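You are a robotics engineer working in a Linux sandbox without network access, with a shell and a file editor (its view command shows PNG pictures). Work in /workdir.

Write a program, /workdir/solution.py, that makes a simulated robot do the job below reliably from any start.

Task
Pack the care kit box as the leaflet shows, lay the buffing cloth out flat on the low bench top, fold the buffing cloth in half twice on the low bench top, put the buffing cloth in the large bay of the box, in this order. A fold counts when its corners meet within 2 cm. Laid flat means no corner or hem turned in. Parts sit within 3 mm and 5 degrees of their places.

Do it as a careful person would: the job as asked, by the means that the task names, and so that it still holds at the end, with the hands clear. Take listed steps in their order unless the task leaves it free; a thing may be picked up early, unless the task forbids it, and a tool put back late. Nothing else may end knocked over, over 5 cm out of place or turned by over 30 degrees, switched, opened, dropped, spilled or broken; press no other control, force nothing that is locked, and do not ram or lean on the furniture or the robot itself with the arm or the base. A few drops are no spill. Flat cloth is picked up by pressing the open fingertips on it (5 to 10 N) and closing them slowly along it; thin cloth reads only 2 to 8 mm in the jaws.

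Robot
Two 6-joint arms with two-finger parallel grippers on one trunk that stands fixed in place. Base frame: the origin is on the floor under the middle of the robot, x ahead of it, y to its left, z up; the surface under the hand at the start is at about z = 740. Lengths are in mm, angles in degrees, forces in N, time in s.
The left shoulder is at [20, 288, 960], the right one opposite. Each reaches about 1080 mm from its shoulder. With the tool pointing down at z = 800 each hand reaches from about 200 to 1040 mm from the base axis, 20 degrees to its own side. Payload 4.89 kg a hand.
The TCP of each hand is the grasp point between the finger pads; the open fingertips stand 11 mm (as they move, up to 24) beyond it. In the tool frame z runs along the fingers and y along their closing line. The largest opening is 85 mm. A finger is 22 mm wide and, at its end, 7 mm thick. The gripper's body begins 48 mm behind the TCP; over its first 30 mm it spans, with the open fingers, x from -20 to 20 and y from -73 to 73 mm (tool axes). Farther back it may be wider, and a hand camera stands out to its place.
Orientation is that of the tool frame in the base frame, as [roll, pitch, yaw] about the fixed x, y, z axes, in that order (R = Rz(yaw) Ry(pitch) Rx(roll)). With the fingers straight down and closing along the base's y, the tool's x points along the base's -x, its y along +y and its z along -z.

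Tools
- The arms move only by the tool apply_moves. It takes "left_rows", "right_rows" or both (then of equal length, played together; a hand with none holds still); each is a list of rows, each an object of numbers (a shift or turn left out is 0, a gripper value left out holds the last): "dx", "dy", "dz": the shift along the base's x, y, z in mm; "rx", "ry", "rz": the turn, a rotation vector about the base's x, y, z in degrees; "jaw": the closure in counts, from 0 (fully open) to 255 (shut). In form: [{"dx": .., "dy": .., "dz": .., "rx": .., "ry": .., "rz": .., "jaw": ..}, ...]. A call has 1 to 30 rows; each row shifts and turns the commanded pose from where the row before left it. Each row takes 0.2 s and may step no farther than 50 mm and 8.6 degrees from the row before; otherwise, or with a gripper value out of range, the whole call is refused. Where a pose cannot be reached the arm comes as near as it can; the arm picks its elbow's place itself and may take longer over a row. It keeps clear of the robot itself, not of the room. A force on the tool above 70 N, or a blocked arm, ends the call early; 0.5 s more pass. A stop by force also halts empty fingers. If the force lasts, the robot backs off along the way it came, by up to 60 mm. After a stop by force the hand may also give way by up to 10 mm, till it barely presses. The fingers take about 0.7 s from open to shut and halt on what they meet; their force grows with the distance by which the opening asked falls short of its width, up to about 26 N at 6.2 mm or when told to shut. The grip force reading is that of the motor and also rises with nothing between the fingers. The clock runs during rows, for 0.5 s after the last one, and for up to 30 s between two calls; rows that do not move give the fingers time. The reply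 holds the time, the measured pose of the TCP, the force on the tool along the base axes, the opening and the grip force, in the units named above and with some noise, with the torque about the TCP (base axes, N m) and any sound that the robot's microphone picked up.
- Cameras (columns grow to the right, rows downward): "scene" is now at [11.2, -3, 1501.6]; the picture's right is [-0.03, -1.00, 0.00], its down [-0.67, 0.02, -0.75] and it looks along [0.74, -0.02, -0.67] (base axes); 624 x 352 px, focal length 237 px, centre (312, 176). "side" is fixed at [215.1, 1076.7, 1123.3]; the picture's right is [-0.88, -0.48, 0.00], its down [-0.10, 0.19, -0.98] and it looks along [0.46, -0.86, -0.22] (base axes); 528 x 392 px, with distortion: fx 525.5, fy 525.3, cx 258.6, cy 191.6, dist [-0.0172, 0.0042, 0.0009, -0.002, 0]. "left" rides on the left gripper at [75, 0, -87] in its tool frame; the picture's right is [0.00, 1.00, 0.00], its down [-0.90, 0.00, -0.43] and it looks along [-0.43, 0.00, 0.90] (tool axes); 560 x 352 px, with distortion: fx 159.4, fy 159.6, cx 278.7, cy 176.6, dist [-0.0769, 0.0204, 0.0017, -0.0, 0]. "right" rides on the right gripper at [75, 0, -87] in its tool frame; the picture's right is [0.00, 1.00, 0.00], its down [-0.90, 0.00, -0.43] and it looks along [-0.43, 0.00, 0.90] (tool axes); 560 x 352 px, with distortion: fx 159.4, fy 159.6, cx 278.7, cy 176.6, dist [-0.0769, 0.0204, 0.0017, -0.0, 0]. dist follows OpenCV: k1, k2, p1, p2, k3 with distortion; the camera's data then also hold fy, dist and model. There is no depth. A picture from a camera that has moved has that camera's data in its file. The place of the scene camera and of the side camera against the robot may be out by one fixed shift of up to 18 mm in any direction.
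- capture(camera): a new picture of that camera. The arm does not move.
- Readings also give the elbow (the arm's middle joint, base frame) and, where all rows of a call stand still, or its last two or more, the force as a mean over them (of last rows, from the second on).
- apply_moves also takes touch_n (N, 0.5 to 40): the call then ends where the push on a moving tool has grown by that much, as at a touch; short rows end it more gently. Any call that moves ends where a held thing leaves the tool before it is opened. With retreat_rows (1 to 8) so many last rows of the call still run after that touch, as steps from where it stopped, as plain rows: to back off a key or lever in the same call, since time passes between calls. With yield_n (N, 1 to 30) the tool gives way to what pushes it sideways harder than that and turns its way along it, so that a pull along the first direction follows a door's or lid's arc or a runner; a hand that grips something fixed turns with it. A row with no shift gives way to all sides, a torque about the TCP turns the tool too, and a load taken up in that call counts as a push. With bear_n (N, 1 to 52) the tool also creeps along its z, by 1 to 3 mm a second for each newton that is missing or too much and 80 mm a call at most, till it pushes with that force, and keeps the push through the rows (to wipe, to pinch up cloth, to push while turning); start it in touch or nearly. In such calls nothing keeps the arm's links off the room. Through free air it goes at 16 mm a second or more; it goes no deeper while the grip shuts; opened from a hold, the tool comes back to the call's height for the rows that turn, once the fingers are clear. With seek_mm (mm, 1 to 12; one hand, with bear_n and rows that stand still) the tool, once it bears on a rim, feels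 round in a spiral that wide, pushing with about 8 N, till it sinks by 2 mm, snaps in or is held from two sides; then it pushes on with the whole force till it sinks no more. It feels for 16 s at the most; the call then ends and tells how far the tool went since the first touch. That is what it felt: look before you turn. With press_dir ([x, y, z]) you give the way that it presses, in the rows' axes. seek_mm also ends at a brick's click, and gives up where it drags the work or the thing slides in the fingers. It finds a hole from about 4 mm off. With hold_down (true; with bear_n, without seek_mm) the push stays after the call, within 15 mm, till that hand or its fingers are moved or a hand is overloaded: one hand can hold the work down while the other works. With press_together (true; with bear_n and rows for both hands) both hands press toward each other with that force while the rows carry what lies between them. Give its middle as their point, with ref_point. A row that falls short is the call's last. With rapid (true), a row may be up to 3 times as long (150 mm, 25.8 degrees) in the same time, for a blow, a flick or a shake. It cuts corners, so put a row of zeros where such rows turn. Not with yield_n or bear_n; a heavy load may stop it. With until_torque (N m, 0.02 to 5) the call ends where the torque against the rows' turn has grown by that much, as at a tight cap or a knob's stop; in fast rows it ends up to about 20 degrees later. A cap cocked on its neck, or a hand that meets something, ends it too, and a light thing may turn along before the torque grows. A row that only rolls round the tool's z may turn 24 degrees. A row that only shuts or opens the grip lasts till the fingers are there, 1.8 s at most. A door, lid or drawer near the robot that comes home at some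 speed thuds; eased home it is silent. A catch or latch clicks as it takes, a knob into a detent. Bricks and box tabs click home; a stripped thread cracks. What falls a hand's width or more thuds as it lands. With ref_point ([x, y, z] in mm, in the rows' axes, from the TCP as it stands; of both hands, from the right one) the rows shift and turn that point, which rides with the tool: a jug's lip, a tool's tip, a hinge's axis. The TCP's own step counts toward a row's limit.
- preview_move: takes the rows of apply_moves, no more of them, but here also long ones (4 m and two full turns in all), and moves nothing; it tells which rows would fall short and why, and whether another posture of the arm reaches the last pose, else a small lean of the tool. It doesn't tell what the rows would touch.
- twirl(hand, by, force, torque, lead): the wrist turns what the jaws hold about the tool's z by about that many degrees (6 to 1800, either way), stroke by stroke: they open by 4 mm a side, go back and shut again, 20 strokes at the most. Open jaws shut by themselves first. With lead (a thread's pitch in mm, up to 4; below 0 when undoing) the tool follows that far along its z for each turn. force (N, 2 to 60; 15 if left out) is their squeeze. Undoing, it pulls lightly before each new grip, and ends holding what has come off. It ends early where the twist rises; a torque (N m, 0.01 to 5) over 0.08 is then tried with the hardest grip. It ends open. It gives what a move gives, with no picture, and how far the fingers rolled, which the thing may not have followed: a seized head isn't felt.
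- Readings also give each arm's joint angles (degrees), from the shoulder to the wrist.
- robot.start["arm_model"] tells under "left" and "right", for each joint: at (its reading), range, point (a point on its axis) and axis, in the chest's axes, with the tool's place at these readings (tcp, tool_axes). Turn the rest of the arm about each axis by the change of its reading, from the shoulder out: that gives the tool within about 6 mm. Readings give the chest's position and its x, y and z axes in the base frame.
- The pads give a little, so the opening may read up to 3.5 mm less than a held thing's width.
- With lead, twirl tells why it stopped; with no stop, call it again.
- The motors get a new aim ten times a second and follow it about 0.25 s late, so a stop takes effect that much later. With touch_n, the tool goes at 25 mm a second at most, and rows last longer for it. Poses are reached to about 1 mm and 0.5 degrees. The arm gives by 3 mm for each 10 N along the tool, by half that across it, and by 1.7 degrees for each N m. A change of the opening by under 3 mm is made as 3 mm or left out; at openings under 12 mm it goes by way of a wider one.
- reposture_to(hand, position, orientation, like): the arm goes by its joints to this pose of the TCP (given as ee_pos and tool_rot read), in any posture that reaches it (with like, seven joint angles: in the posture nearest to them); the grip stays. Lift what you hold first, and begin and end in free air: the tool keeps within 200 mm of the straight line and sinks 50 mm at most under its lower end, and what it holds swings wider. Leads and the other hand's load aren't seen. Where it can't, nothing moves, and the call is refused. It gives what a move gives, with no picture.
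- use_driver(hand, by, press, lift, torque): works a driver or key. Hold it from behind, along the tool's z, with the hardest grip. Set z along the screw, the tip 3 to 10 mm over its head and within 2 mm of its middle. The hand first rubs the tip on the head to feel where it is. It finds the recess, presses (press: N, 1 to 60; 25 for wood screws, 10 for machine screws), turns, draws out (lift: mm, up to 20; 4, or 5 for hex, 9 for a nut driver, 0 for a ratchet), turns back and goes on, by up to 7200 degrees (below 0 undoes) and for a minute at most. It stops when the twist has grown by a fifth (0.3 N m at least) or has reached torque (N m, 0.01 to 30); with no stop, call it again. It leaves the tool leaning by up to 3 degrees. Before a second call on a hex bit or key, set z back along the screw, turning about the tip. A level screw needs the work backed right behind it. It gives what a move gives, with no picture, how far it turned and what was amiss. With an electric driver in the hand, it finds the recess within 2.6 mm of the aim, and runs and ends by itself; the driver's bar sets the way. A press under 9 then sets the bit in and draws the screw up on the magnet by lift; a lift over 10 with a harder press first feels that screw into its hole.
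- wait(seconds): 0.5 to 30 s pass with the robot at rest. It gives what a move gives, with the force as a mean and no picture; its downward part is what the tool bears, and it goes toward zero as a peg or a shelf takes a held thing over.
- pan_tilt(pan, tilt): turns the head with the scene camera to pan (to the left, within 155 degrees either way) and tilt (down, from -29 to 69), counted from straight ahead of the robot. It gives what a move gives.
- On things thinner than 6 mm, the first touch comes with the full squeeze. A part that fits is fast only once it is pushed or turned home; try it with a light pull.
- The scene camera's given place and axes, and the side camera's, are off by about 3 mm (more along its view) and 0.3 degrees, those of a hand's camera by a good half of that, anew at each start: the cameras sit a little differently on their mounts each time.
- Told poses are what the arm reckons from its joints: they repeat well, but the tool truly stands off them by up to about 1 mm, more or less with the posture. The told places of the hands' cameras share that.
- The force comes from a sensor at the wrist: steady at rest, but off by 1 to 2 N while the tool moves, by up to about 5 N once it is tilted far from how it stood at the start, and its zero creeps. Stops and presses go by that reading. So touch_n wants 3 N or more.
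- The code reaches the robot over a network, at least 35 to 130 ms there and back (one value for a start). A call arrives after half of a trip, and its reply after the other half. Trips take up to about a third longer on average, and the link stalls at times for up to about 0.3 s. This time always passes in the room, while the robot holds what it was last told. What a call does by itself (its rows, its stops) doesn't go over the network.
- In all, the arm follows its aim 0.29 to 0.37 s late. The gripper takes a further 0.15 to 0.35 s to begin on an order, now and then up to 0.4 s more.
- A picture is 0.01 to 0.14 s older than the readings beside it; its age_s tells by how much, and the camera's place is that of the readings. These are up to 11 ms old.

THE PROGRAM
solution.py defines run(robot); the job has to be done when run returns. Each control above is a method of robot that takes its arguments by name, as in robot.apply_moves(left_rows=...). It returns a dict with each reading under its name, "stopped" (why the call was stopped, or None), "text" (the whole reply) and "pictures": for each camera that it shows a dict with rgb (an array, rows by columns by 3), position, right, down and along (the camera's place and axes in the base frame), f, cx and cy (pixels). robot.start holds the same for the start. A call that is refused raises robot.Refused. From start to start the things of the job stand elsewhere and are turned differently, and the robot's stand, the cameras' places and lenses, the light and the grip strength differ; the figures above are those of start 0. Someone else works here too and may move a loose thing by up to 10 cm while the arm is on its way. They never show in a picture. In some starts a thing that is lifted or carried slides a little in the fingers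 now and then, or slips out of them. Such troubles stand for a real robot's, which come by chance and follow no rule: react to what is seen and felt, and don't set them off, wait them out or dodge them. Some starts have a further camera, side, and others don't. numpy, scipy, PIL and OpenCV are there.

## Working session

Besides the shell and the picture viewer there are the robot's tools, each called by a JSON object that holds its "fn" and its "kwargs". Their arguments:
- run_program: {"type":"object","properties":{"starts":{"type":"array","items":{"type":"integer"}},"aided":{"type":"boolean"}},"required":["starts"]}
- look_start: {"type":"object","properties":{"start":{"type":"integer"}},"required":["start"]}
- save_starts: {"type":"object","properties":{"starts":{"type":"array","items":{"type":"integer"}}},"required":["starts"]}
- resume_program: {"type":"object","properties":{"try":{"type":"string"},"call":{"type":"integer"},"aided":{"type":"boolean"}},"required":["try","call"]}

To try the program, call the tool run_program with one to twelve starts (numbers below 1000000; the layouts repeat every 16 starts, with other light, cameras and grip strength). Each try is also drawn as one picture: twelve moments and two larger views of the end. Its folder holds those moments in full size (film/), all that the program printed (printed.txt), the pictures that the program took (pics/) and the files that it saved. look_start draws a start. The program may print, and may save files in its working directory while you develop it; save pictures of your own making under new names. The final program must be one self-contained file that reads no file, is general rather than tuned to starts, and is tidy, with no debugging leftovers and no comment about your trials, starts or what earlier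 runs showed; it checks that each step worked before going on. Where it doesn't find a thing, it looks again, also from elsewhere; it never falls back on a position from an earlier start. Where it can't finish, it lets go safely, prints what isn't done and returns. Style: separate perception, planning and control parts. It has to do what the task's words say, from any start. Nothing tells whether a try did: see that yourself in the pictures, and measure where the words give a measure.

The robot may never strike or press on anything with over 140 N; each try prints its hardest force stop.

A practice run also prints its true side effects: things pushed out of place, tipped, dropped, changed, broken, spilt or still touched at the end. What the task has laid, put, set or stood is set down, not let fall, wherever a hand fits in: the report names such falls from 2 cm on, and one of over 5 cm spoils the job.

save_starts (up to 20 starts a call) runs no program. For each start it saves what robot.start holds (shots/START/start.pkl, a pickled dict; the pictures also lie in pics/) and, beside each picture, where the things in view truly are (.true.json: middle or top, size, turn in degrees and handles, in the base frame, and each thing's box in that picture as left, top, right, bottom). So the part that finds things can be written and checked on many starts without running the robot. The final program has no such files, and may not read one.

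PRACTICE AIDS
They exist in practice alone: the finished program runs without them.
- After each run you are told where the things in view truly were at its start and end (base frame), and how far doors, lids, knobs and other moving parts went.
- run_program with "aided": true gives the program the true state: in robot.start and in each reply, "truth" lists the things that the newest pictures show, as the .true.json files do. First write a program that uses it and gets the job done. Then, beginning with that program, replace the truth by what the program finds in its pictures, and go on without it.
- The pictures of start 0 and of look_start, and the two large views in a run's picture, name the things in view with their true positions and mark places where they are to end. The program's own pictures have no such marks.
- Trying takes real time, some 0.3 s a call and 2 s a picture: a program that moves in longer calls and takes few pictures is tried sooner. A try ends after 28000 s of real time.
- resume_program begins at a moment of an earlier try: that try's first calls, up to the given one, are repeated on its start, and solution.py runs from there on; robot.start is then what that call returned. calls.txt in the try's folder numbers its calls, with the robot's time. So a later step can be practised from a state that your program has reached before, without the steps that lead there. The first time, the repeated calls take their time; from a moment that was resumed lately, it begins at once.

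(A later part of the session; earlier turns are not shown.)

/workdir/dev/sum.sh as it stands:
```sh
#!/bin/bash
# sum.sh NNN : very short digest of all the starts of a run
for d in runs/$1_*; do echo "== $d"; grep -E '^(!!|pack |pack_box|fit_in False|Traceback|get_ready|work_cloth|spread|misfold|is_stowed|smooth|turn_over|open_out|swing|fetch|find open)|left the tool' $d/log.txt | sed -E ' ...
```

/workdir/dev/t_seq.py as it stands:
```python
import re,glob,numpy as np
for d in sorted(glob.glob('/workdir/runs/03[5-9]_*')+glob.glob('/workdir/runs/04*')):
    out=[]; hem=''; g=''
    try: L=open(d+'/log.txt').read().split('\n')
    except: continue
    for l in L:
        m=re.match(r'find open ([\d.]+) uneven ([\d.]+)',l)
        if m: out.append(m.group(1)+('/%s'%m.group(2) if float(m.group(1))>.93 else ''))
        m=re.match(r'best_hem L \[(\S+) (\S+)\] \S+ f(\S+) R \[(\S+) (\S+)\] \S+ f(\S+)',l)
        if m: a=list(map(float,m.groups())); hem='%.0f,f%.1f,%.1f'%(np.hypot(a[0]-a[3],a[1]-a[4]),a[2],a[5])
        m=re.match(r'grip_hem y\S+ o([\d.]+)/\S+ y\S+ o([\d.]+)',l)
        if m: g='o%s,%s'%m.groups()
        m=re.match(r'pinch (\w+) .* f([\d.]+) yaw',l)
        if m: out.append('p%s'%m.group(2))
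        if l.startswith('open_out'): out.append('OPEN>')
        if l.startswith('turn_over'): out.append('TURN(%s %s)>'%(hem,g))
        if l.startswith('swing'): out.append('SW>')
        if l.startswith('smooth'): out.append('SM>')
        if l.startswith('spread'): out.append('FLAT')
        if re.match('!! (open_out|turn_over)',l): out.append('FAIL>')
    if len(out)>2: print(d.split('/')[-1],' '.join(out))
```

{"fn": "run_program", "kwargs": {"starts": [17,23,18,21], "aided": true}}

```text
start 17: the program ran to its end; ended at 930 s after 495 calls; force stops 0; side effects: none; picture: runs/048_start17/film.png
truly, at the start (base frame, mm): care kit box middle [834.0, 56.0, 756.0], turned 132.0 degrees; box divider middle [647.0, -458.0, 762.0], turned -92.0 degrees; well rack middle [740.0, -544.0, 767.0], turned -92.0 degrees; board oil bottle middle [837.0, -602.0, 794.0], turned -126.0 degrees; beeswax tin middle [863.0, -399.0, 759.0], turned 3.0 degrees; wax applicator middle [909.0, -591.0, 776.0], turned -44.0 degrees; sanding cork middle [990.0, -432.0, 753.0], turned 94.0 degrees; buffing cloth middle [812.0, -236.0, 757.0], its own corners [[689.0, -256.0, 741.0], [796.0, -256.0, 741.0], [923.0, -152.0, 741.0], [819.0, -302.0, 741.0]], 22% lying open; low bench top top [1010.0, -200.0, 740.0], turned -90.0 degrees; large bay of the box top [857.0, 77.0, 746.0], turned 132.0 degrees; care kit job board middle [795.0, -546.0, 750.0], turned -92.0 degrees
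truly, at the end (base frame, mm): care kit box middle [772.0, 306.0, 756.0], turned 90.0 degrees; box divider middle [704.0, 306.0, 759.0], turned 90.0 degrees; well rack middle [673.0, 306.0, 764.0], turned 90.0 degrees; board oil bottle middle [673.0, 237.0, 813.0], turned -161.0 degrees; beeswax tin middle [672.0, 288.0, 788.0], turned 165.0 degrees; wax applicator middle [673.0, 336.0, 795.0], turned -134.0 degrees; sanding cork middle [673.0, 377.0, 795.0], turned -120.0 degrees; buffing cloth middle [800.0, 304.0, 749.0], its own corners [[736.0, 373.0, 748.0], [732.0, 371.0, 750.0], [734.0, 373.0, 753.0], [736.0, 374.0, 747.0]], 26% lying open; low bench top top [1010.0, -200.0, 740.0], turned -90.0 degrees; large bay of the box top [803.0, 306.0, 746.0], turned 90.0 degrees; care kit job board middle [795.0, -546.0, 750.0], turned -92.0 degrees
The box is packed, and the folded cloth lies in its large bay.

start 23: the program ran to its end; ended at 1072 s after 564 calls; force stops 0; side effects: none; picture: runs/048_start23/film.png
truly, at the start (base frame, mm): care kit box middle [771.0, 127.0, 756.0], turned -8.0 degrees; box divider middle [647.0, -459.0, 762.0], turned 79.0 degrees; well rack middle [747.0, -521.0, 767.0], turned -80.0 degrees; board oil bottle middle [833.0, -581.0, 794.0], turned 79.0 degrees; beeswax tin middle [829.0, -450.0, 769.0], turned 158.0 degrees; wax applicator middle [916.0, -381.0, 754.0], turned 3.0 degrees; sanding cork middle [941.0, -538.0, 776.0], turned -114.0 degrees; buffing cloth middle [802.0, -215.0, 757.0], its own corners [[697.0, -238.0, 741.0], [794.0, -238.0, 741.0], [890.0, -140.0, 741.0], [781.0, -205.0, 776.0]], 19% lying open; low bench top top [1010.0, -200.0, 740.0], turned -90.0 degrees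; large bay of the box top [767.0, 97.0, 746.0], turned -8.0 degrees; care kit job board middle [790.0, -554.0, 750.0], turned -90.0 degrees
truly, at the end (base frame, mm): care kit box middle [773.0, 304.0, 756.0], turned 91.0 degrees; box divider middle [705.0, 303.0, 759.0], turned -89.0 degrees; well rack middle [674.0, 303.0, 764.0], turned 91.0 degrees; board oil bottle middle [675.0, 234.0, 813.0], turned -11.0 degrees; beeswax tin middle [674.0, 285.0, 788.0], turned 68.0 degrees; wax applicator middle [673.0, 332.0, 795.0], turned 13.0 degrees; sanding cork middle [672.0, 375.0, 795.0], turned -162.0 degrees; buffing cloth middle [797.0, 307.0, 749.0], its own corners [[728.0, 376.0, 754.0], [732.0, 368.0, 751.0], [733.0, 372.0, 756.0], [731.0, 378.0, 754.0]], 27% lying open; low bench top top [1010.0, -200.0, 740.0], turned -90.0 degrees; large bay of the box top [804.0, 304.0, 746.0], turned 91.0 degrees; care kit job board middle [790.0, -554.0, 750.0], turned -90.0 degrees
The box is packed, and the folded cloth lies in its large bay.

start 18: the program ran to its end; ended at 932 s after 488 calls; force stops 0; side effects: none; picture: runs/048_start18/film.png
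truly, at the start (base frame, mm): care kit box middle [787.0, 272.0, 756.0], turned 15.0 degrees; box divider middle [630.0, -441.0, 749.0], turned 107.0 degrees; well rack middle [733.0, -365.0, 766.0], turned -91.0 degrees; board oil bottle middle [887.0, -659.0, 757.0], turned 2.0 degrees; beeswax tin middle [915.0, -533.0, 769.0], turned -25.0 degrees; wax applicator middle [898.0, -411.0, 776.0], turned -57.0 degrees; sanding cork middle [818.0, -551.0, 776.0], turned 16.0 degrees; buffing cloth middle [825.0, -179.0, 758.0], its own corners [[716.0, -192.0, 741.0], [812.0, -205.0, 741.0], [925.0, -95.0, 741.0], [829.0, -255.0, 741.0]], 26% lying open; low bench top top [1010.0, -150.0, 740.0], turned -90.0 degrees; large bay of the box top [795.0, 242.0, 746.0], turned 15.0 degrees
truly, at the end (base frame, mm): care kit box middle [771.0, 305.0, 756.0], turned 90.0 degrees; box divider middle [703.0, 305.0, 759.0], turned 90.0 degrees; well rack middle [672.0, 303.0, 764.0], turned 90.0 degrees; board oil bottle middle [673.0, 235.0, 813.0], turned 144.0 degrees; beeswax tin middle [672.0, 285.0, 788.0], turned -113.0 degrees; wax applicator middle [672.0, 333.0, 795.0], turned -146.0 degrees; sanding cork middle [672.0, 376.0, 795.0], turned 106.0 degrees; buffing cloth middle [798.0, 305.0, 751.0], its own corners [[735.0, 372.0, 751.0], [732.0, 371.0, 751.0], [729.0, 377.0, 752.0], [737.0, 374.0, 753.0]], 26% lying open; low bench top top [1010.0, -150.0, 740.0], turned -90.0 degrees; large bay of the box top [802.0, 305.0, 746.0], turned 90.0 degrees; care kit job board middle [805.0, -485.0, 750.0], turned -90.0 degrees
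truly, parts that move: cnc router emergency stop slides from 0 (shut) to 8 (open) mm: 0 at the start, 0 to 0 on the way, 0 at the end
The box is packed, and the folded cloth lies in its large bay.

start 21: the program ran to its end; ended at 1207 s after 607 calls; force stops 0; side effects: none; picture: runs/048_start21/film.png
truly, at the start (base frame, mm): care kit box middle [870.0, 84.0, 756.0], turned -6.0 degrees; box divider middle [652.0, -421.0, 762.0], turned -75.0 degrees; well rack middle [750.0, -485.0, 767.0], turned -90.0 degrees; board oil bottle middle [827.0, -424.0, 794.0], turned 119.0 degrees; beeswax tin middle [953.0, -364.0, 766.0], turned -157.0 degrees; wax applicator middle [891.0, -470.0, 776.0], turned 179.0 degrees; sanding cork middle [878.0, -590.0, 776.0], turned -117.0 degrees; buffing cloth middle [809.0, -201.0, 758.0], its own corners [[701.0, -221.0, 741.0], [802.0, -199.0, 741.0], [902.0, -105.0, 741.0], [800.0, -280.0, 741.0]], 26% lying open; low bench top top [1010.0, -150.0, 740.0], turned -90.0 degrees; large bay of the box top [867.0, 53.0, 746.0], turned -6.0 degrees; care kit job board middle [805.0, -485.0, 750.0], turned -90.0 degrees
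truly, at the end (base frame, mm): care kit box middle [771.0, 305.0, 756.0], turned 91.0 degrees; box divider middle [703.0, 305.0, 759.0], turned 90.0 degrees; well rack middle [672.0, 305.0, 764.0], turned 90.0 degrees; board oil bottle middle [672.0, 237.0, 813.0], turned 24.0 degrees; beeswax tin middle [672.0, 287.0, 788.0], turned 46.0 degrees; wax applicator middle [672.0, 334.0, 795.0], turned 78.0 degrees; sanding cork middle [672.0, 377.0, 795.0], turned 175.0 degrees; buffing cloth middle [799.0, 306.0, 751.0], its own corners [[733.0, 369.0, 751.0], [730.0, 372.0, 750.0], [726.0, 378.0, 747.0], [736.0, 371.0, 755.0]], 26% lying open; low bench top top [1010.0, -150.0, 740.0], turned -90.0 degrees; large bay of the box top [802.0, 306.0, 746.0], turned 91.0 degrees; care kit job board middle [805.0, -485.0, 750.0], turned -90.0 degrees
The box is packed, and the folded cloth lies in its large bay.
```

```bash
cd /workdir; dev/sum.sh 048; python3 dev/t_seq.py 2>&1 | tail -6
```

```text
== runs/048_start17
get_ready t=68;divider t=136;rack t=189;SLIP call 112 t=213.6;!! fit_in FAILED a hand was stopped on its way;bottle t=343;tin t=412;applicator t=461;cork t=561;pack_box t=567;find open 0.20 uneven 111.1 T 0.22;open_out t=676;find open 0.73 uneven 44.2 T 0.72;turn_over t=736;find open 1.00 uneven 4.2 T 0.98;spread FLAT t=745;misfold 1 3.9 GAPS [4 6 286 286 291 291] T 0.52;misfold 2 3.4 GAPS [5 6 7 8 11 13] T 0.25;misfold 2 7.9 GAPS [1 4 5 5 6 6] T 0.26;is_stowed True;work_cloth t=919;pack_box t=925;
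== runs/048_start18
get_ready t=69;divider t=195;rack t=271;bottle t=348;tin t=401;applicator t=442;cork t=483;pack_box t=491;find open 0.25 uneven 87.2 T 0.26;open_out t=604;find open 0.80 uneven 26.2 T 0.79;swing t=625;find open 0.64 uneven 46.5 T 0.64;turn_over t=677;find open 0.90 uneven 14.9 T 0.89;turn_over t=733;find open 1.01 uneven 5.1 T 0.99;spread FLAT t=743;misfold 1 5.7 GAPS [5 7 286 289 290 293] T 0.51;misfold 2 7.4 GAPS [2 4 5 5 6 7] T 0.25;misfold 2 12.9 GAPS [3 3 6 7 8 9] T 0.26;is_stowed True;work_cloth t=921;pack_box t=926;
== runs/048_start21
get_ready t=72;SLIP call 58 t=118.7;!! fit_in FAILED a hand was stopped on its way;divider t=244;SLIP call 131 t=269.4;!! fit_in FAILED a hand was stopped on its way;rack t=361;bottle t=401;tin t=482;applicator t=526;cork t=580;pack_box t=586;find open 0.25 uneven 179.8 T 0.26;!! pinch FAILED the cloth has moved;!! open_out FAILED the cloth has moved;find open 0.25 uneven 96.3 T 0.26;!! pinch FAILED the cloth is not in the fingers;!! open_out FAILED the cloth is not in the fingers;find open 0.27 uneven 77.2 T 0.28;open_out t=753;find open 0.44 uneven 127.2 T 0.45;!! end_at_edge FAILED the cloth's hem is not at the edge;!! turn_over FAILED the cloth's hem is not at the edge;find open 0.40 uneven 113.4 T 0.44;turn_over t=847;find open 0.43 uneven 92.7 T 0.45;open_out t=930;find open 0.81 uneven 21.0 T 0.80;swing t=953;find open 0.69 uneven 54.3 T 0.69;turn_over t=1005;find open 1.00 uneven 4.1 T 0.98;spread FLAT t=1015;misfold 1 8.8 GAPS [7 13 290 291 293 294] T 0.50;misfold 2 4.8 GAPS [2 5 5 6 7 8] T 0.25;misfold 2 9.9 GAPS [4 5 8 8 12 15] T 0.26;is_stowed True;work_cloth t=1196;pack_box t=1202;
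== runs/048_start23
get_ready t=72;divider t=142;rack t=195;bottle t=235;tin t=276;applicator t=347;SLIP call 209 t=376.2;!! fit_in FAILED a hand was stopped on its way;!! take FAILED the hand met something at the cork;SLIP call 261 t=467.8;!! set_down FAILED a hand was stopped on its way;cork t=584;pack_box t=590;find open 0.17 uneven 103.2 T 0.19;open_out t=707;find open 0.63 uneven 76.3 T 0.62;SLIP call 404 t=745.0;!! turn_over FAILED a hand was stopped on its way;find open 0.70 uneven 64.6 T 0.71;turn_over t=813;find open 0.90 uneven 14.6 T 0.89;turn_over t=870;find open 1.01 uneven 6.9 T 0.99;spread FLAT t=880;misfold 1 5.2 GAPS [8 13 278 280 289 290] T 0.50;misfold 2 4.2 GAPS [5 5 9 12 15 17] T 0.26;misfold 2 14.5 GAPS [4 6 7 7 9 10] T 0.27;is_stowed True;work_cloth t=1060;pack_box t=1067;
047_start17 0.20 p0.3 p0.3 OPEN> 0.91 TURN(270,f0.3,0.4 o1.5,2.4)> 0.91 TURN(259,f0.4,0.6 o1.5,2.4)> 0.92 p9.0 p9.0 OPEN> 0.46 TURN(253,f0.5,0.5 o2.4,2.7)> 0.51 SW> 0.50 TURN(276,f9.0,0.4 o2.4,2.4)> 0.52 p9.0 p9.0 OPEN> 0.33 p1.5 FAIL> 0.36
047_start23 0.17 p0.4 p0.7 OPEN> 0.39 TURN(263,f0.3,0.3 o2.1,2.4)> 0.48 SW> 0.50 FAIL> 0.44 TURN(243,f0.6,2.4 o2.8,2.4)> 0.66 TURN(212,f0.2,1.1 o1.8,2.1)> 0.78 TURN(235,f0.4,0.4 o1.8,2.1)> 0.81 TURN(230,f0.2,0.6 o1.8,2.1)> 0.81 p9.0 p9.0 OPEN> 0.54
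048_start17 0.20 p0.4 p9.0 OPEN> 0.73 TURN(281,f0.6,1.9 o1.5,2.0)> 1.00/4.2 FLAT
048_start18 0.25 p0.2 p0.5 OPEN> 0.80 SW> 0.64 TURN(285,f2.4,0.4 o2.0,2.5)> 0.90 TURN(292,f0.3,0.5 o1.5,1.5)> 1.01/5.1 FLAT
048_start21 0.25 FAIL> 0.25 FAIL> 0.27 p0.6 p9.0 OPEN> 0.44 FAIL> 0.40 TURN(248,f1.9,1.0 o2.7,2.1)> 0.43 p0.5 p9.0 OPEN> 0.81 SW> 0.69 TURN(284,f0.6,0.8 o1.5,1.5)> 1.00/4.1 FLAT
048_start23 0.17 p0.4 p9.0 OPEN> 0.63 FAIL> 0.70 TURN(285,f2.0,0.4 o2.1,2.1)> 0.90 TURN(290,f0.8,0.5 o1.8,1.8)> 1.01/6.9 FLAT
```

View /workdir/runs/048_start21/film.png

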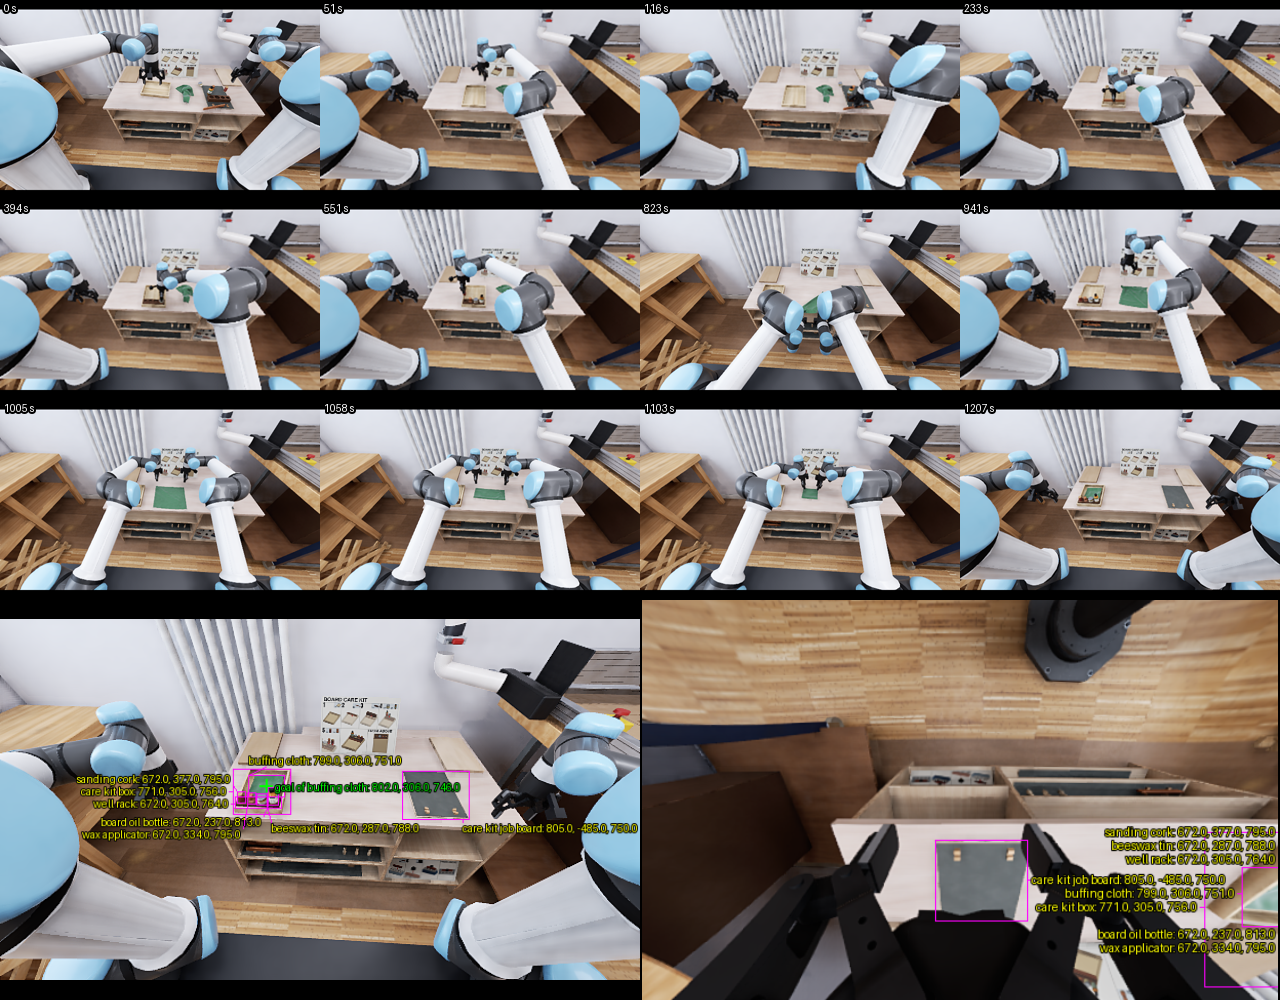

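```bash
cd /workdir; cat dev/p00_head.py dev/p05_shapes.py dev/p10_view.py
```

```text
"""Packs the care kit box, then spreads the buffing cloth, folds it twice and lays it in the large bay."""
import contextlib
import functools
import heapq
import itertools
import math
from dataclasses import dataclass

import cv2
import numpy as np
from scipy import ndimage, optimize, spatial
from scipy.spatial.transform import Rotation

# ======================================================================================
# Geometry (mm, degrees, base frame)
# ======================================================================================
HANDS = ("left", "right")
X, Y, Z = np.eye(3)
DOWN = np.diag([-1.0, 1.0, -1.0])       # fingers straight down, camera on the robot's side


class Failed(Exception):
    """A step could not be done."""


def vec(*values):
    return np.array(values, float)


def unit(v):
    v = np.asarray(v, float)
    return v / max(np.linalg.norm(v), 1e-12)


def norm(v):
    return float(np.linalg.norm(v))


def at_height(p, z):
    return vec(p[0], p[1], z)


def heading(degrees):
    return vec(math.cos(math.radians(degrees)), math.sin(math.radians(degrees)), 0)


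def bearing(v):
    return math.degrees(math.atan2(v[1], v[0]))


def wrap(degrees, period=360.0):
    return (degrees + period / 2) % period - period / 2


def turn(rotvec):
    return cv2.Rodrigues(np.radians(np.asarray(rotvec, float)))[0]


def turn_of(matrix):
    return np.degrees(Rotation.from_matrix(matrix).as_rotvec())


def angle_between(a, b):
    return math.degrees(math.acos(np.clip(unit(a) @ unit(b), -1, 1)))


def frame_from(z, y):
    """Rotation whose z axis is z and whose y axis is as near to y as it can be."""
    z = unit(z)
    y = unit(y - (y @ z) * z)
    return np.column_stack([np.cross(y, z), y, z])


@dataclass
class Pose:
    p: np.ndarray
    R: np.ndarray

    def __matmul__(self, other):
        return Pose(self.p + self.R @ other.p, self.R @ other.R)

    def inverse(self):
        return Pose(-self.R.T @ self.p, self.R.T)

    def to_world(self, points):
        return np.asarray(points, float) @ self.R.T + self.p

    def to_local(self, points):
        return (np.asarray(points, float) - self.p) @ self.R

    def shifted(self, shift):
        return Pose(self.p + shift, self.R)

    def raised(self, height):
        return self.shifted(height * Z)

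    def backed(self, distance):
        return self.shifted(-distance * self.R[:, 2])

    def toward(self, other, share):
        return Pose(self.p + share * (other.p - self.p), turn(share * turn_of(other.R @ self.R.T)) @ self.R)


def tool_down(p, yaw=0.0, lean=None):
    """Tool pose with the fingers down, turned by yaw; lean tips the fingers that way, by its length in degrees."""
    R = turn(yaw * Z) @ DOWN
    if lean is not None:
        R = turn(np.cross(lean, Z)) @ R
    return Pose(np.asarray(p, float), R)



# ======================================================================================
# The things of the job: their shapes and colours, about their middles, z up
# ======================================================================================
BENCH_Z = 740.0


def block_distance(points, half):
    q = np.abs(points) - half
    return np.linalg.norm(np.maximum(q, 0), axis=-1) + np.minimum(q.max(axis=-1), 0)


def spaced(low, high, step):
    """The middles of equal pieces, about step long, of a range."""
    count = max(round((high - low) / step), 1)
    return low + (np.arange(count) + 0.5) * (high - low) / count


def line_pieces(a, b, step=9.0):
    """A straight edge cut into pieces of three points each."""
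    shares = spaced(0, 1, step / norm(b - a))
    return a + (shares[:, None] + vec(-1, 0, 1) / (3 * len(shares)))[..., None] * (b - a)


def ring_pieces(centre, radius):
    angles = spaced(0, 2 * np.pi, min(6 / radius, 0.5))
    angles = angles[:, None] + vec(-1, 0, 1) * 2 * np.pi / (3 * len(angles))
    return centre + radius * np.stack([np.cos(angles), np.sin(angles), 0 * angles], axis=-1)


def outline_pieces(half, z):
    corners = [vec(sx * half[0], sy * half[1], z) for sx, sy in ((1, 1), (-1, 1), (-1, -1), (1, -1))]
    return [line_pieces(a + 2 * unit(b - a), b - 2 * unit(b - a)) for a, b in zip(corners, np.roll(corners, 1, axis=0))]


class Shape:
    """A solid with points all over its surface (skin), their normals and the names of their colours."""
    GRAIN = 4.0

    def __init__(self, name, size, patches):
        self.name, self.size = name, vec(*size)
        self.skin, self.normals, self.colours = (np.array(column) for column in zip(*patches))
        self.height = self.size[2]


class Slab(Shape):
    """A block, perhaps with a bay (size) or round wells (x, radius) sunk into its top."""

    def __init__(self, name, size, colour, depth=0.0, bay=None, wells=(), lining=None):
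        self.half, self.depth, self.bay, self.wells = vec(*size) / 2, depth, bay, wells
        patches = []
        for axis, sign in itertools.product(range(3), (1, -1)):
            spans = [[sign * h] if i == axis else spaced(-h, h, self.GRAIN) for i, h in enumerate(self.half)]
            points = np.array(list(itertools.product(*spans)))
            open_top = self.hollow_distance(points) < 0
            patches += [(p, sign * np.eye(3)[axis], lining if hollow else colour) for p, hollow in zip(points, open_top)]
        super().__init__(name, size, patches)
        top = self.half[2]
        pieces = outline_pieces(self.half, top) + outline_pieces(self.half, -top)
        pieces += [ring_pieces(vec(x, 0, top), radius) for x, radius in wells]
        if bay:
            pieces += outline_pieces(vec(*bay) / 2, top)
        else:
            corners = [self.half * vec(sx, sy, 0) for sx in (1, -1) for sy in (1, -1)]
            pieces += [line_pieces(c - 0.85 * top * Z, c + 0.85 * top * Z) for c in corners]
        self.pieces = np.concatenate(pieces)

    def hollow_distance(self, points):
        sideways = np.full(points.shape[:-1], np.inf)
        if self.bay:
            sideways = block_distance(points[..., :2], vec(*self.bay) / 2)
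        for x, radius in self.wells:
            sideways = np.minimum(sideways, np.hypot(points[..., 0] - x, points[..., 1]) - radius)
        return np.maximum(sideways, self.half[2] - self.depth - points[..., 2])

    def distance(self, points):
        return np.maximum(block_distance(points, self.half), -self.hollow_distance(points))

    def edges(self, eye):
        return self.pieces


class Turned(Shape):
    """A round part, given from its foot up by bands: (height at the band's top, radius there, colour)."""

    def __init__(self, name, bands, lid):
        height = bands[-1][0]
        self.levels = vec(0, *[band[0] for band in bands]) - height / 2
        self.radii = vec(bands[0][1], *[band[1] for band in bands])
        self.radius = self.radii.max()
        colours = [band[2] for band in bands]
        around = lambda radius: [heading(a) for a in spaced(0, 360, math.degrees(self.GRAIN / radius))]
        patches = []
        for z in spaced(-height / 2, height / 2, self.GRAIN / 2):
            band, radius = np.searchsorted(self.levels, z) - 1, self.radius_at(z)
            slope = np.diff(self.radii)[band] / np.diff(self.levels)[band]
            patches += [(radius * d + z * Z, unit(d - slope * Z), colours[band]) for d in around(radius)]
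        for end, sign, colour in ((0, -1, colours[0]), (-1, 1, lid)):
            for radius in spaced(0, self.radii[end], self.GRAIN / 2):
                patches += [(radius * d + self.levels[end] * Z, sign * Z, colour) for d in around(radius)]
        super().__init__(name, (2 * self.radius, 2 * self.radius, height), patches)
        marked = [i for i, pair in enumerate(zip([None] + colours, colours + [None])) if pair[0] != pair[1]]
        self.rings = np.concatenate([ring_pieces(self.levels[i] * Z, self.radii[i]) for i in marked])

    def radius_at(self, z):
        return np.interp(z, self.levels, self.radii)

    def distance(self, points):
        z = points[..., 2]
        return np.maximum(np.hypot(points[..., 0], points[..., 1]) - self.radius_at(z), np.abs(z) - self.height / 2)

    def edges(self, eye):
        """The rings between its colours, and its outline as seen from the eye."""
        pieces = [self.rings]
        for (z0, z1), (r0, r1) in zip(itertools.pairwise(self.levels), itertools.pairwise(self.radii)):
            cosine = (r0 + (r1 - r0) * (eye[2] - z0) / (z1 - z0)) / max(norm(eye[:2]), 1e-6)
            if abs(cosine) < 0.9 and z1 - z0 > 4:
                for side in (1, -1):
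                    d = heading(bearing(eye) + side * math.degrees(math.acos(cosine)))
                    pieces.append(line_pieces(r0 * d + z0 * Z, r1 * d + z1 * Z, 6))
        return np.concatenate(pieces)


class Assembly:
    """Solids (shape, pose within the whole) that move as one."""

    def __init__(self, members):
        self.members = members

    def distance(self, points):
        return np.min([shape.distance(pose.to_local(points)) for shape, pose in self.members], axis=0)

    def edges(self, eye):
        return np.concatenate([pose.to_world(shape.edges(pose.to_local(eye))) for shape, pose in self.members])


BOTTLE = Turned("bottle", [(18, 18, "amber"), (20.7, 18, "green"), (48.8, 18, "white"), (57, 18, "green"),
                           (61.5, 18, "amber"), (74.5, 9.6, "amber"), (90, 9.6, "black")], "black")
TIN = Turned("tin", [(7.8, 20, "metal"), (10, 20, "yellow"), (26.5, 20, "white"), (31.7, 20, "yellow"),
                     (40, 20, "metal")], "lid")
APPLICATOR = Turned("applicator", [(8.5, 16, "white"), (17.5, 16, "beech"), (24.5, 8, "beech"), (29.5, 8, "beech"),
                                   (37, 13, "beech"), (51, 13, "beech"), (54, 10, "beech")], "beech")
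CORK = Turned("cork", [(6, 13, "tan"), (49, 13, "red"), (55, 13, "tan")], "tan")
WELLS = {BOTTLE: -68.5, TIN: -18.3, APPLICATOR: 29.8, CORK: 72.3}       # along the rack, in the leaflet's order
RACK_BRIDGE = 8.0                                                        # where its top is solid near its middle
PLAY = 0.5
RACK = Slab("rack", (189, 52, 36), "walnut", 14, wells=[(x, part.radius + PLAY) for part, x in WELLS.items()], lining="well")
DIVIDER = Slab("divider", (197, 8, 26), "cherry")
BOX = Slab("box", (208, 270, 32), "birch", 26, bay=(190, 252), lining="birch")
BOARD = Slab("job board", (220, 310, 9), "slate")
HOLDER = Slab("holder", (15, 29, 11), "birch")
HOLDERS = (vec(-59.5, 125, 10), vec(59.5, 125, 10))                      # on the board
PARTS = (DIVIDER, RACK, *WELLS)
SLOTS_Y, SMALL_BAY_Y, LARGE_BAY_Y = 68.0, 99.0, -31.0                   # along the box
CAMERA = vec(75, 0, -87)                                                 # in the tool frame
WRIST = vec(0, 0, -242)
HAND_CORNERS = np.array([(x, side * y, z) for side in (1, -1) for x, y, z in
                         ((11, 30, 24), (-11, 30, 24), (20, 73, -50), (-20, 73, -50), (98, 24, -79), (-45, 45, -130))], float)


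def fingertip(opening):
    """How far the fingertips stand beyond the TCP."""
    return float(np.interp(opening, (0, 20, 40, 56, 65, 85), (24, 23.8, 22.4, 19.7, 17.5, 11)))


def gripper_distance(points, opening, with_camera=True):
    """Distance of points (tool frame) from the gripper."""
    x, y, z = np.abs(points[..., 0]), np.abs(points[..., 1]), points[..., 2]
    tip, pad = fingertip(opening), opening / 2
    outer = np.interp(z, (-62, tip - 46, tip - 38, tip - 7, tip - 5), (62 + opening / 8, pad + 31, pad + 13, pad + 13, pad + 7))
    inner = np.interp(z, (-49, -48, tip - 45), (-50, max(pad - 14, 0), pad))
    thick = np.interp(z, (-95, -75, tip - 58, tip - 50, tip - 37), (40, 22, 20, 14, 11))
    distance = np.max([x - thick, 0.8 * (y - outer), inner - y, z - tip], axis=0)
    if with_camera:
        distance = np.minimum(distance, block_distance(points - vec(62, 0, -103), vec(36, 24, 24)))
    return distance


# ======================================================================================
# Perception: pictures
# ======================================================================================
def bench_grid(region, step, z=BENCH_Z):
    """Level points, in rows along x and columns along y, over a region (its low and its high corner)."""
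    xs, ys = (np.arange(low, high - 1e-6, step) + step / 2 for low, high in zip(*region))
    return np.stack(np.meshgrid(xs, ys, [z], indexing="ij"), axis=-1)[:, :, 0]


class View:
    """A picture with its camera. A hand's camera also knows which pixels its own gripper hides."""

    def __init__(self, picture, mount=None, tool=None, opening=0.0):
        self.rgb = np.asarray(picture["rgb"], np.float32)
        self.focal = vec(picture["f"], picture.get("fy", picture["f"]))
        self.centre = vec(picture["cx"], picture["cy"])
        self.lens = vec(*picture.get("dist", np.zeros(5)))
        axes = np.column_stack([picture["right"], picture["down"], picture["along"]])
        self.told = Pose(vec(*picture["position"]), Rotation.from_matrix(axes).as_matrix())
        self.remount(mount)
        self.size = np.array(self.rgb.shape[1::-1])
        self.clear = np.ones(self.rgb.shape[:2], bool) if tool is None else self._beside_gripper(tool, opening)
        self.cache = {}

    def remount(self, mount):
        """Takes over how the camera truly sits, against its told place."""
        self.calibrated = mount is not None
        self.camera = self.told @ mount if self.calibrated else self.told

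    def project(self, points):
        """Pixels (column, row) of points; far outside the picture for those that the lens can't take in."""
        local = self.camera.to_local(points)
        x, y = (local[..., i] / np.maximum(local[..., 2], 1e-3) for i in (0, 1))
        x, y = np.clip(x, -3, 3), np.clip(y, -3, 3)
        k1, k2, p1, p2, k3 = self.lens
        r2 = x * x + y * y
        gain = 1 + r2 * (k1 + r2 * (k2 + r2 * k3))
        bent = np.stack([x * gain + 2 * p1 * x * y + p2 * (r2 + 2 * x * x), y * gain + p1 * (r2 + 2 * y * y) + 2 * p2 * x * y], axis=-1)
        return np.where((r2 < 4.5)[..., None], bent * self.focal + self.centre, -1e3)

    def rays(self, pixels):
        pixels = np.asarray(pixels, float)
        matrix = np.array([[self.focal[0], 0, self.centre[0]], [0, self.focal[1], self.centre[1]], [0, 0, 1]])
        flat = cv2.undistortPointsIter(pixels.reshape(-1, 1, 2), matrix, self.lens, None, None, (cv2.TERM_CRITERIA_COUNT, 20, 0))
        return (np.c_[flat[:, 0], np.ones(len(flat))] @ self.camera.R.T).reshape(*pixels.shape[:-1], 3)

    def on_level(self, pixels, z):
        rays = self.rays(pixels)
        return self.camera.p + rays * (z - self.camera.p[2]) / np.minimum(rays[..., 2:], -1e-3)

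    def _beside_gripper(self, tool, opening):
        grid = np.stack(np.meshgrid(np.arange(0, self.size[0], 4), np.arange(0, self.size[1], 4)), axis=-1) + 1.5
        eye, rays = tool.to_local(self.camera.p), self.rays(grid) @ tool.R
        hidden = np.zeros(grid.shape[:2], bool)
        for x in (38, 28, 20, 14, 10, 5, 0, -5, -10):
            points = eye + rays * (x - eye[0]) / np.minimum(rays[..., :1], -1e-3)
            hidden |= gripper_distance(points, opening, with_camera=False) < 2.5
        return cv2.resize(hidden.astype(np.uint8), tuple(self.size), interpolation=cv2.INTER_NEAREST) == 0

    def lookup(self, image, pixels, outside=0):
        """The image's values at the nearest pixels."""
        nearest = np.rint(pixels).astype(int)
        inside = ((nearest >= 0) & (nearest < self.size)).all(axis=-1)
        column, row = np.moveaxis(np.clip(nearest, 0, self.size - 1), -1, 0)
        return np.where(inside.reshape(inside.shape + (1,) * (image.ndim - 2)), image[row, column], outside)

    def sample(self, image, pixels):
        """The image's values between the pixels, for a two-dimensional array of them."""
        return cv2.remap(image, pixels.astype(np.float32), None, cv2.INTER_CUBIC, borderMode=cv2.BORDER_REPLICATE)

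    def sees(self, points):
        return self.lookup(self.clear, self.project(points), False)

    def white(self):
        """The colour of the bench top, which is the commonest light colour at its level."""
        grid = bench_grid(((680, -800), (1100, 420)), 8)
        grid = grid[self.sees(grid)]
        colours = self.lookup(self.rgb, self.project(grid)) if len(grid) > 50 else self.rgb[self.clear]
        light = colours.min(axis=1)
        low, high = np.percentile(light, (60, 90))
        white = np.median(colours[(light >= low) & (light <= high)], axis=0)
        shaded = colours[(colours.max(axis=1) < 251) & (light > 0.8 * white.min())]
        if white.max() < 248 or len(shaded) < 20:
            return white
        tint = np.median(shaded / shaded[:, 1:2], axis=0) ** 0.85      # where the bench is burnt out, its shaded parts tell its tint
        return tint * (white / tint).max()

    def tones(self):
        """Each pixel's colour against the bench's: lightness, redness and blueness, as logarithms."""
        red, green, blue = np.moveaxis(np.log(cv2.GaussianBlur(self.rgb, (0, 0), 0.6) / self.white + 0.08), -1, 0)
        return np.stack([(red + green + blue) / 3, red - green, blue - green], axis=-1).astype(np.float32)
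```

```bash
cd /workdir; cat dev/p40_ctl.py dev/p42_eyes.py
```

```text
# ======================================================================================
# Control: moving the arms
# ======================================================================================
ROW_KEYS = ("dx", "dy", "dz", "rx", "ry", "rz")


def jaw_counts(opening):
    return int(round(np.clip((85 - opening) * 2.95, 0, 255))) if opening > 0 else 255


class Body:
    """The robot's two arms."""
    ROW_MM, ROW_DEG, ROWS_PER_CALL = 45.0, 8.0, 29

    def __init__(self, robot):
        self.robot = robot
        self.reading = robot.start
        self.arms = {hand: Kinematics(robot.start, hand) for hand in HANDS}
        self.aims = {hand: self.pose(hand) for hand in HANDS}       # the commanded poses, which the rows add to

    def pose(self, hand):
        angles = self.reading[hand + "_tool_rot"]
        return Pose(vec(*self.reading[hand + "_ee_pos"]), Rotation.from_euler("xyz", angles, degrees=True).as_matrix())

    def joints(self, hand):
        return np.array(self.reading[hand + "_joint angles"], float)[Kinematics.ACTIVE]

    def opening(self, hand):
        return self.reading[hand + "_opening"]

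    def squeeze(self, hand):
        return self.reading[hand + "_finger_force"]

    def holds(self, hand):
        return self.squeeze(hand) > 3 and self.opening(hand) > 0.7

    def send(self, rows, **options):
        """Plays rows ({hand: list}); returns why they stopped early, or None."""
        try:
            self.reading = self.robot.apply_moves(**{hand + "_rows": r for hand, r in rows.items()}, **options)
        except self.robot.Refused as refusal:
            raise Failed(f"a move was refused: {refusal}") from refusal
        for hand in rows:
            aim, now = self.aims[hand], self.pose(hand)
            for row in rows[hand]:
                change = vec(*(row.get(key, 0) for key in ROW_KEYS))
                aim = Pose(aim.p + change[:3], turn(change[3:]) @ aim.R)
            on_track = norm(now.p - aim.p) < 1.3 and norm(turn_of(now.R @ aim.R.T)) < 0.6
            self.aims[hand] = aim if on_track and not self.reading["stopped"] else now
        return self.reading["stopped"]

    def _leg(self, hand, start, first, goal):
        """The poses between two as a function of the share done, turning the way the wrist can; and the turn's size."""
        arm = self.arms[hand]
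        last = arm.solve(goal)
        if first is None or last is None or abs(last[5] - first[5]) < 100:
            return (lambda share: start.toward(goal, share)), norm(turn_of(goal.R @ start.R.T)), last
        before, after = (turn_of(pose.R @ arm.forward(joints)[0].R.T) for pose, joints in ((start, first), (goal, last)))

        def between(share):
            R = turn(before + share * (after - before)) @ arm.forward(first + share * (last - first))[0].R
            return Pose(start.p + share * (goal.p - start.p), R)
        marks = [between(share).R for share in np.linspace(0, 1, 13)]
        return between, 12 * max(norm(turn_of(b @ a.T)) for a, b in zip(marks, marks[1:])), last

    def rows(self, paths, step):
        """Rows that take each hand through its poses ({hand: list}, of equal length), together."""
        rows = {hand: [] for hand in paths}
        now = {hand: self.aims[hand] for hand in paths}
        joints = {hand: self.joints(hand) for hand in paths}
        for goals in zip(*paths.values()):
            legs, count = {}, 1
            for hand, goal in zip(paths, goals):
                legs[hand], angle, joints[hand] = self._leg(hand, now[hand], joints[hand], goal)
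                count = max(count, math.ceil(norm(goal.p - now[hand].p) / step), math.ceil(angle / self.ROW_DEG))
            for hand in paths:
                for share in np.arange(1, count + 1) / count:
                    pose = legs[hand](share)
                    change = np.r_[pose.p - now[hand].p, turn_of(pose.R @ now[hand].R.T)]
                    rows[hand].append(dict(zip(ROW_KEYS, map(float, change))))
                    now[hand] = pose
        return rows

    def follow(self, paths, step=ROW_MM, jaw=None, **options):
        """Moves the hands through their poses; returns why they stopped early, or None."""
        rows = self.rows(paths, step)
        for hand in rows:
            if jaw is not None:
                rows[hand][0]["jaw"] = jaw_counts(jaw)
            rows[hand].append({})
        for first in range(0, len(next(iter(rows.values()))), self.ROWS_PER_CALL):
            stopped = self.send({hand: r[first:first + self.ROWS_PER_CALL] for hand, r in rows.items()}, **options)
            if stopped:
                return stopped
        return None

    def go(self, paths, **options):
        """Like follow, in free air: the hands have to arrive."""
        if self.follow(paths, **options):
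            raise Failed("a hand was stopped on its way")
        for hand, path in paths.items():
            if not self.is_at(hand, path[-1]):
                self.follow({hand: path[-1:]})
            if not self.is_at(hand, path[-1]):
                raise Failed(f"the {hand} hand did not get to its place")

    def move(self, hand, *poses, **options):
        self.go({hand: list(poses)}, **options)

    def is_at(self, hand, goal):
        now = self.pose(hand)
        return norm(now.p - goal.p) < 6 and norm(turn_of(goal.R @ now.R.T)) < 3

    def plumb(self, hand, distance):
        """The pose straight under the commanded one."""
        return self.aims[hand].raised(-distance)

    def nudge(self, hand, goal):
        """Moves by the small difference to a pose, whatever gap there is between the commanded and the measured one."""
        aim, now = self.aims[hand], self.pose(hand)
        self.move(hand, Pose(aim.p + goal.p - now.p, goal.R @ now.R.T @ aim.R))

    def touch(self, hand, goal, force=4.0, step=ROW_MM):
        """Moves toward a pose; tells whether the hand met something on the way."""
        return bool(self.follow({hand: [goal]}, step=step, touch_n=force))

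    def set_jaw(self, hand, opening):
        self.send({hand: [{"jaw": jaw_counts(opening)}, {}]})
        return self.opening(hand)

    def let_go(self, hand):
        """Lowers whatever the hand holds till it rests, opens the fingers and draws back."""
        now = self.pose(hand)
        if self.holds(hand):
            self.touch(hand, Pose(at_height(now.p, BENCH_Z), now.R), 4)
        self.set_jaw(hand, min(self.opening(hand) + 12, 85))
        if self.pose(hand).p[2] < CLEAR_Z:
            self.follow({hand: way_in(self.pose(hand), CLEAR_Z)[1::-1]})


# ======================================================================================
# Control: looking
# ======================================================================================
LOOK_Z = CLEAR_Z - 10 - CAMERA[2]
PARKED = {"left": tool_down((470, 470, 980)), "right": tool_down((470, -540, 980))}
OUTLOOKS = (((0, 0, 0), (90, 60, 0, -60, -90)), ((-25, 0, 0), (0, 30, -30)), ((0, 50, -30), (90, 60, -60, -90, 0)))       # a survey's shift and yaws


class Eyes:
    """Takes the hands' cameras where they are needed and keeps the scene up to date."""

    def __init__(self, body, scene):
        self.body, self.scene = body, scene
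        self.mounts = {hand: None for hand in HANDS}
        self.outlooks = itertools.cycle(OUTLOOKS)

    def view(self, hand):
        picture = self.body.robot.capture(camera=hand)["pictures"][hand]
        return View(picture, self.mounts[hand], self.body.pose(hand), self.body.opening(hand))

    def travel(self, hand, goal, **options):
        """Takes an empty hand up, over everything and to a pose that is clear of everything."""
        now = self.body.pose(hand)
        rise = [now.raised(CLEAR_Z - now.p[2])] if now.p[2] < CLEAR_Z - 5 else []
        self.body.move(hand, *rise, goal, **options)

    def park(self, hand):
        if not self.body.is_at(hand, PARKED[hand]):
            self.travel(hand, PARKED[hand])

    def look(self, hand, eye, target, **options):
        self.travel(hand, viewpoint(self.body.arms[hand], self.body.pose(hand), vec(*eye), vec(*target), **options), jaw=85)
        return self.view(hand)

    def calibrate(self, hand):
        """Finds how the hand's camera sits by looking at the empty box with the wrist turned several ways."""
        middle, views = self.scene.places[BOX].p, []
        for shift, yaws in ((-50, (-60, -75, -90)), (0, (0, 15, -15)), (60, (0, 15, -15)), (0, (90, 75, 105))):
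            views.append(self.look(hand, at_height(middle + shift * Y, LOOK_Z), middle, yaws=yaws))
        self.mounts[hand] = fit_mount(views, on_bench(self.scene.places[BOX]))
        if self.mounts[hand] is None:
            return False
        for view in views:
            view.remount(self.mounts[hand])
        self.scene.front = find_front_edge(views) or self.scene.front
        return self.scene.front is not None and self.scene.refit_box(views, self.scene.places[BOX]) and self.scene.orient_box(views)

    def find_box(self, hand):
        """Looks for the box at its last place, then all over the hand's side of the bench."""
        if BOX in self.scene.places:
            box = self.scene.places[BOX]
            view = self.look(hand, at_height(box.p, LOOK_Z + 50), box.p)
            if self.scene.refit_box([view], box) or self.scene.find_box([view], around(box.p, 130)):
                return
        views = []
        for x, y in ((780, 130), (740, 0), (740, 300), (860, 130)):
            views.append(self.look(hand, (x, y, 1080), (x + 30, y, BENCH_Z)))
            if len(views) > 1 and self.scene.find_box(views, ((640, -150), (1050, 420))):
                return
        raise Failed("the box wasn't found")

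    def survey(self, parts):
        """Finds the job board, the cloth and these parts, looking over more of the bench for those that are missing."""
        front, views, missing = self.scene.front, [], list(parts)
        for part in parts:
            self.scene.places.pop(part, None)
        for rows, region in (((-130, -380, -620), ((front, -800), (front + 440, -230))), ((80, -250, -500), ((front, -820), (front + 520, 260)))):
            stops = [(front + 110, y, 20) for y in rows] + [(front + 250, y, 90) for y in rows[:0:-1]]
            shift, yaws = next(self.outlooks)
            views += [self.look("right", vec(x, y, 1030) + shift, vec(x + ahead, y, BENCH_Z) + shift, yaws=yaws) for x, y, ahead in stops]
            self.scene.find_board(views, ((front + 100, -720), (front + 330, -330)))
            self.scene.cloth = cloth_footprint(views, front)
            missing = [part for part in sorted(missing, key=lambda part: -len(part.skin)) if not self.scene.find_part(part, views, region)]
            if not missing:
                return
        if parts[0] in missing:
            raise Failed(f"the {parts[0].name} wasn't found")

    def inspect(self, part):
        """Looks at a part from two sides; tells whether it is near its last place. Its neighbours are checked too."""
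        pose = self.scene.places[part]
        lengthwise = pose.R[:, 2] if part in WELLS else pose.R[:, 0]
        across = unit(np.cross(Z, lengthwise)) if abs(lengthwise[2]) < 0.8 else Y
        spread = 120 if part is TIN and tilt_of(pose) < 50 else 70
        eyes = [at_height(pose.p + side * spread * across, LOOK_Z) for side in (1, -1)]
        eyes.sort(key=lambda eye: norm(eye - self.body.pose("right").to_world(CAMERA)))
        views = [self.look("right", eye, pose.p) for eye in eyes]
        for other in PARTS:
            if other is not part and other in self.scene.places and other not in self.scene.packed and self.scene.has_gone(other, views):
                self.scene.find_part(other, views, around(self.scene.places[other].p, 130))
        return views if self.scene.find_part(part, views, around(pose.p, 130)) else None

    def check_packed(self):
        """Looks into the box from two sides, and strikes off the parts that are no longer in their seats."""
        hand, other = HANDS if self.scene.places[BOX].p[1] > (PACKING_Y + ASIDE_Y) / 2 else HANDS[::-1]
        self.park(other)
        self.find_box(hand)
        rack = self.scene.seat(RACK).p
        views = [self.look(hand, at_height(rack + shift, LOOK_Z + 20), rack) for shift in (vec(60, -50, 0), vec(20, 60, 0))]
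        for part in [part for part in self.scene.packed if self.scene.has_gone(part, views)]:
            self.scene.packed.remove(part)

    def locate(self, part):
        """Close views of a part, whose place in the scene is then exact."""
        for _ in range(3):
            if part in self.scene.places:
                last = self.scene.places[part].p
                views = self.inspect(part) if self.body.arms["right"].reaches(tool_down(at_height(last - 150 * X, CLEAR_Z))) else None
                if views and norm(self.scene.places[part].p - last) < 30:
                    return views
                if views:
                    continue
            self.survey([part] + [other for other in PARTS if other is not part and other not in self.scene.packed])
        raise Failed(f"the {part.name} wasn't found")
```

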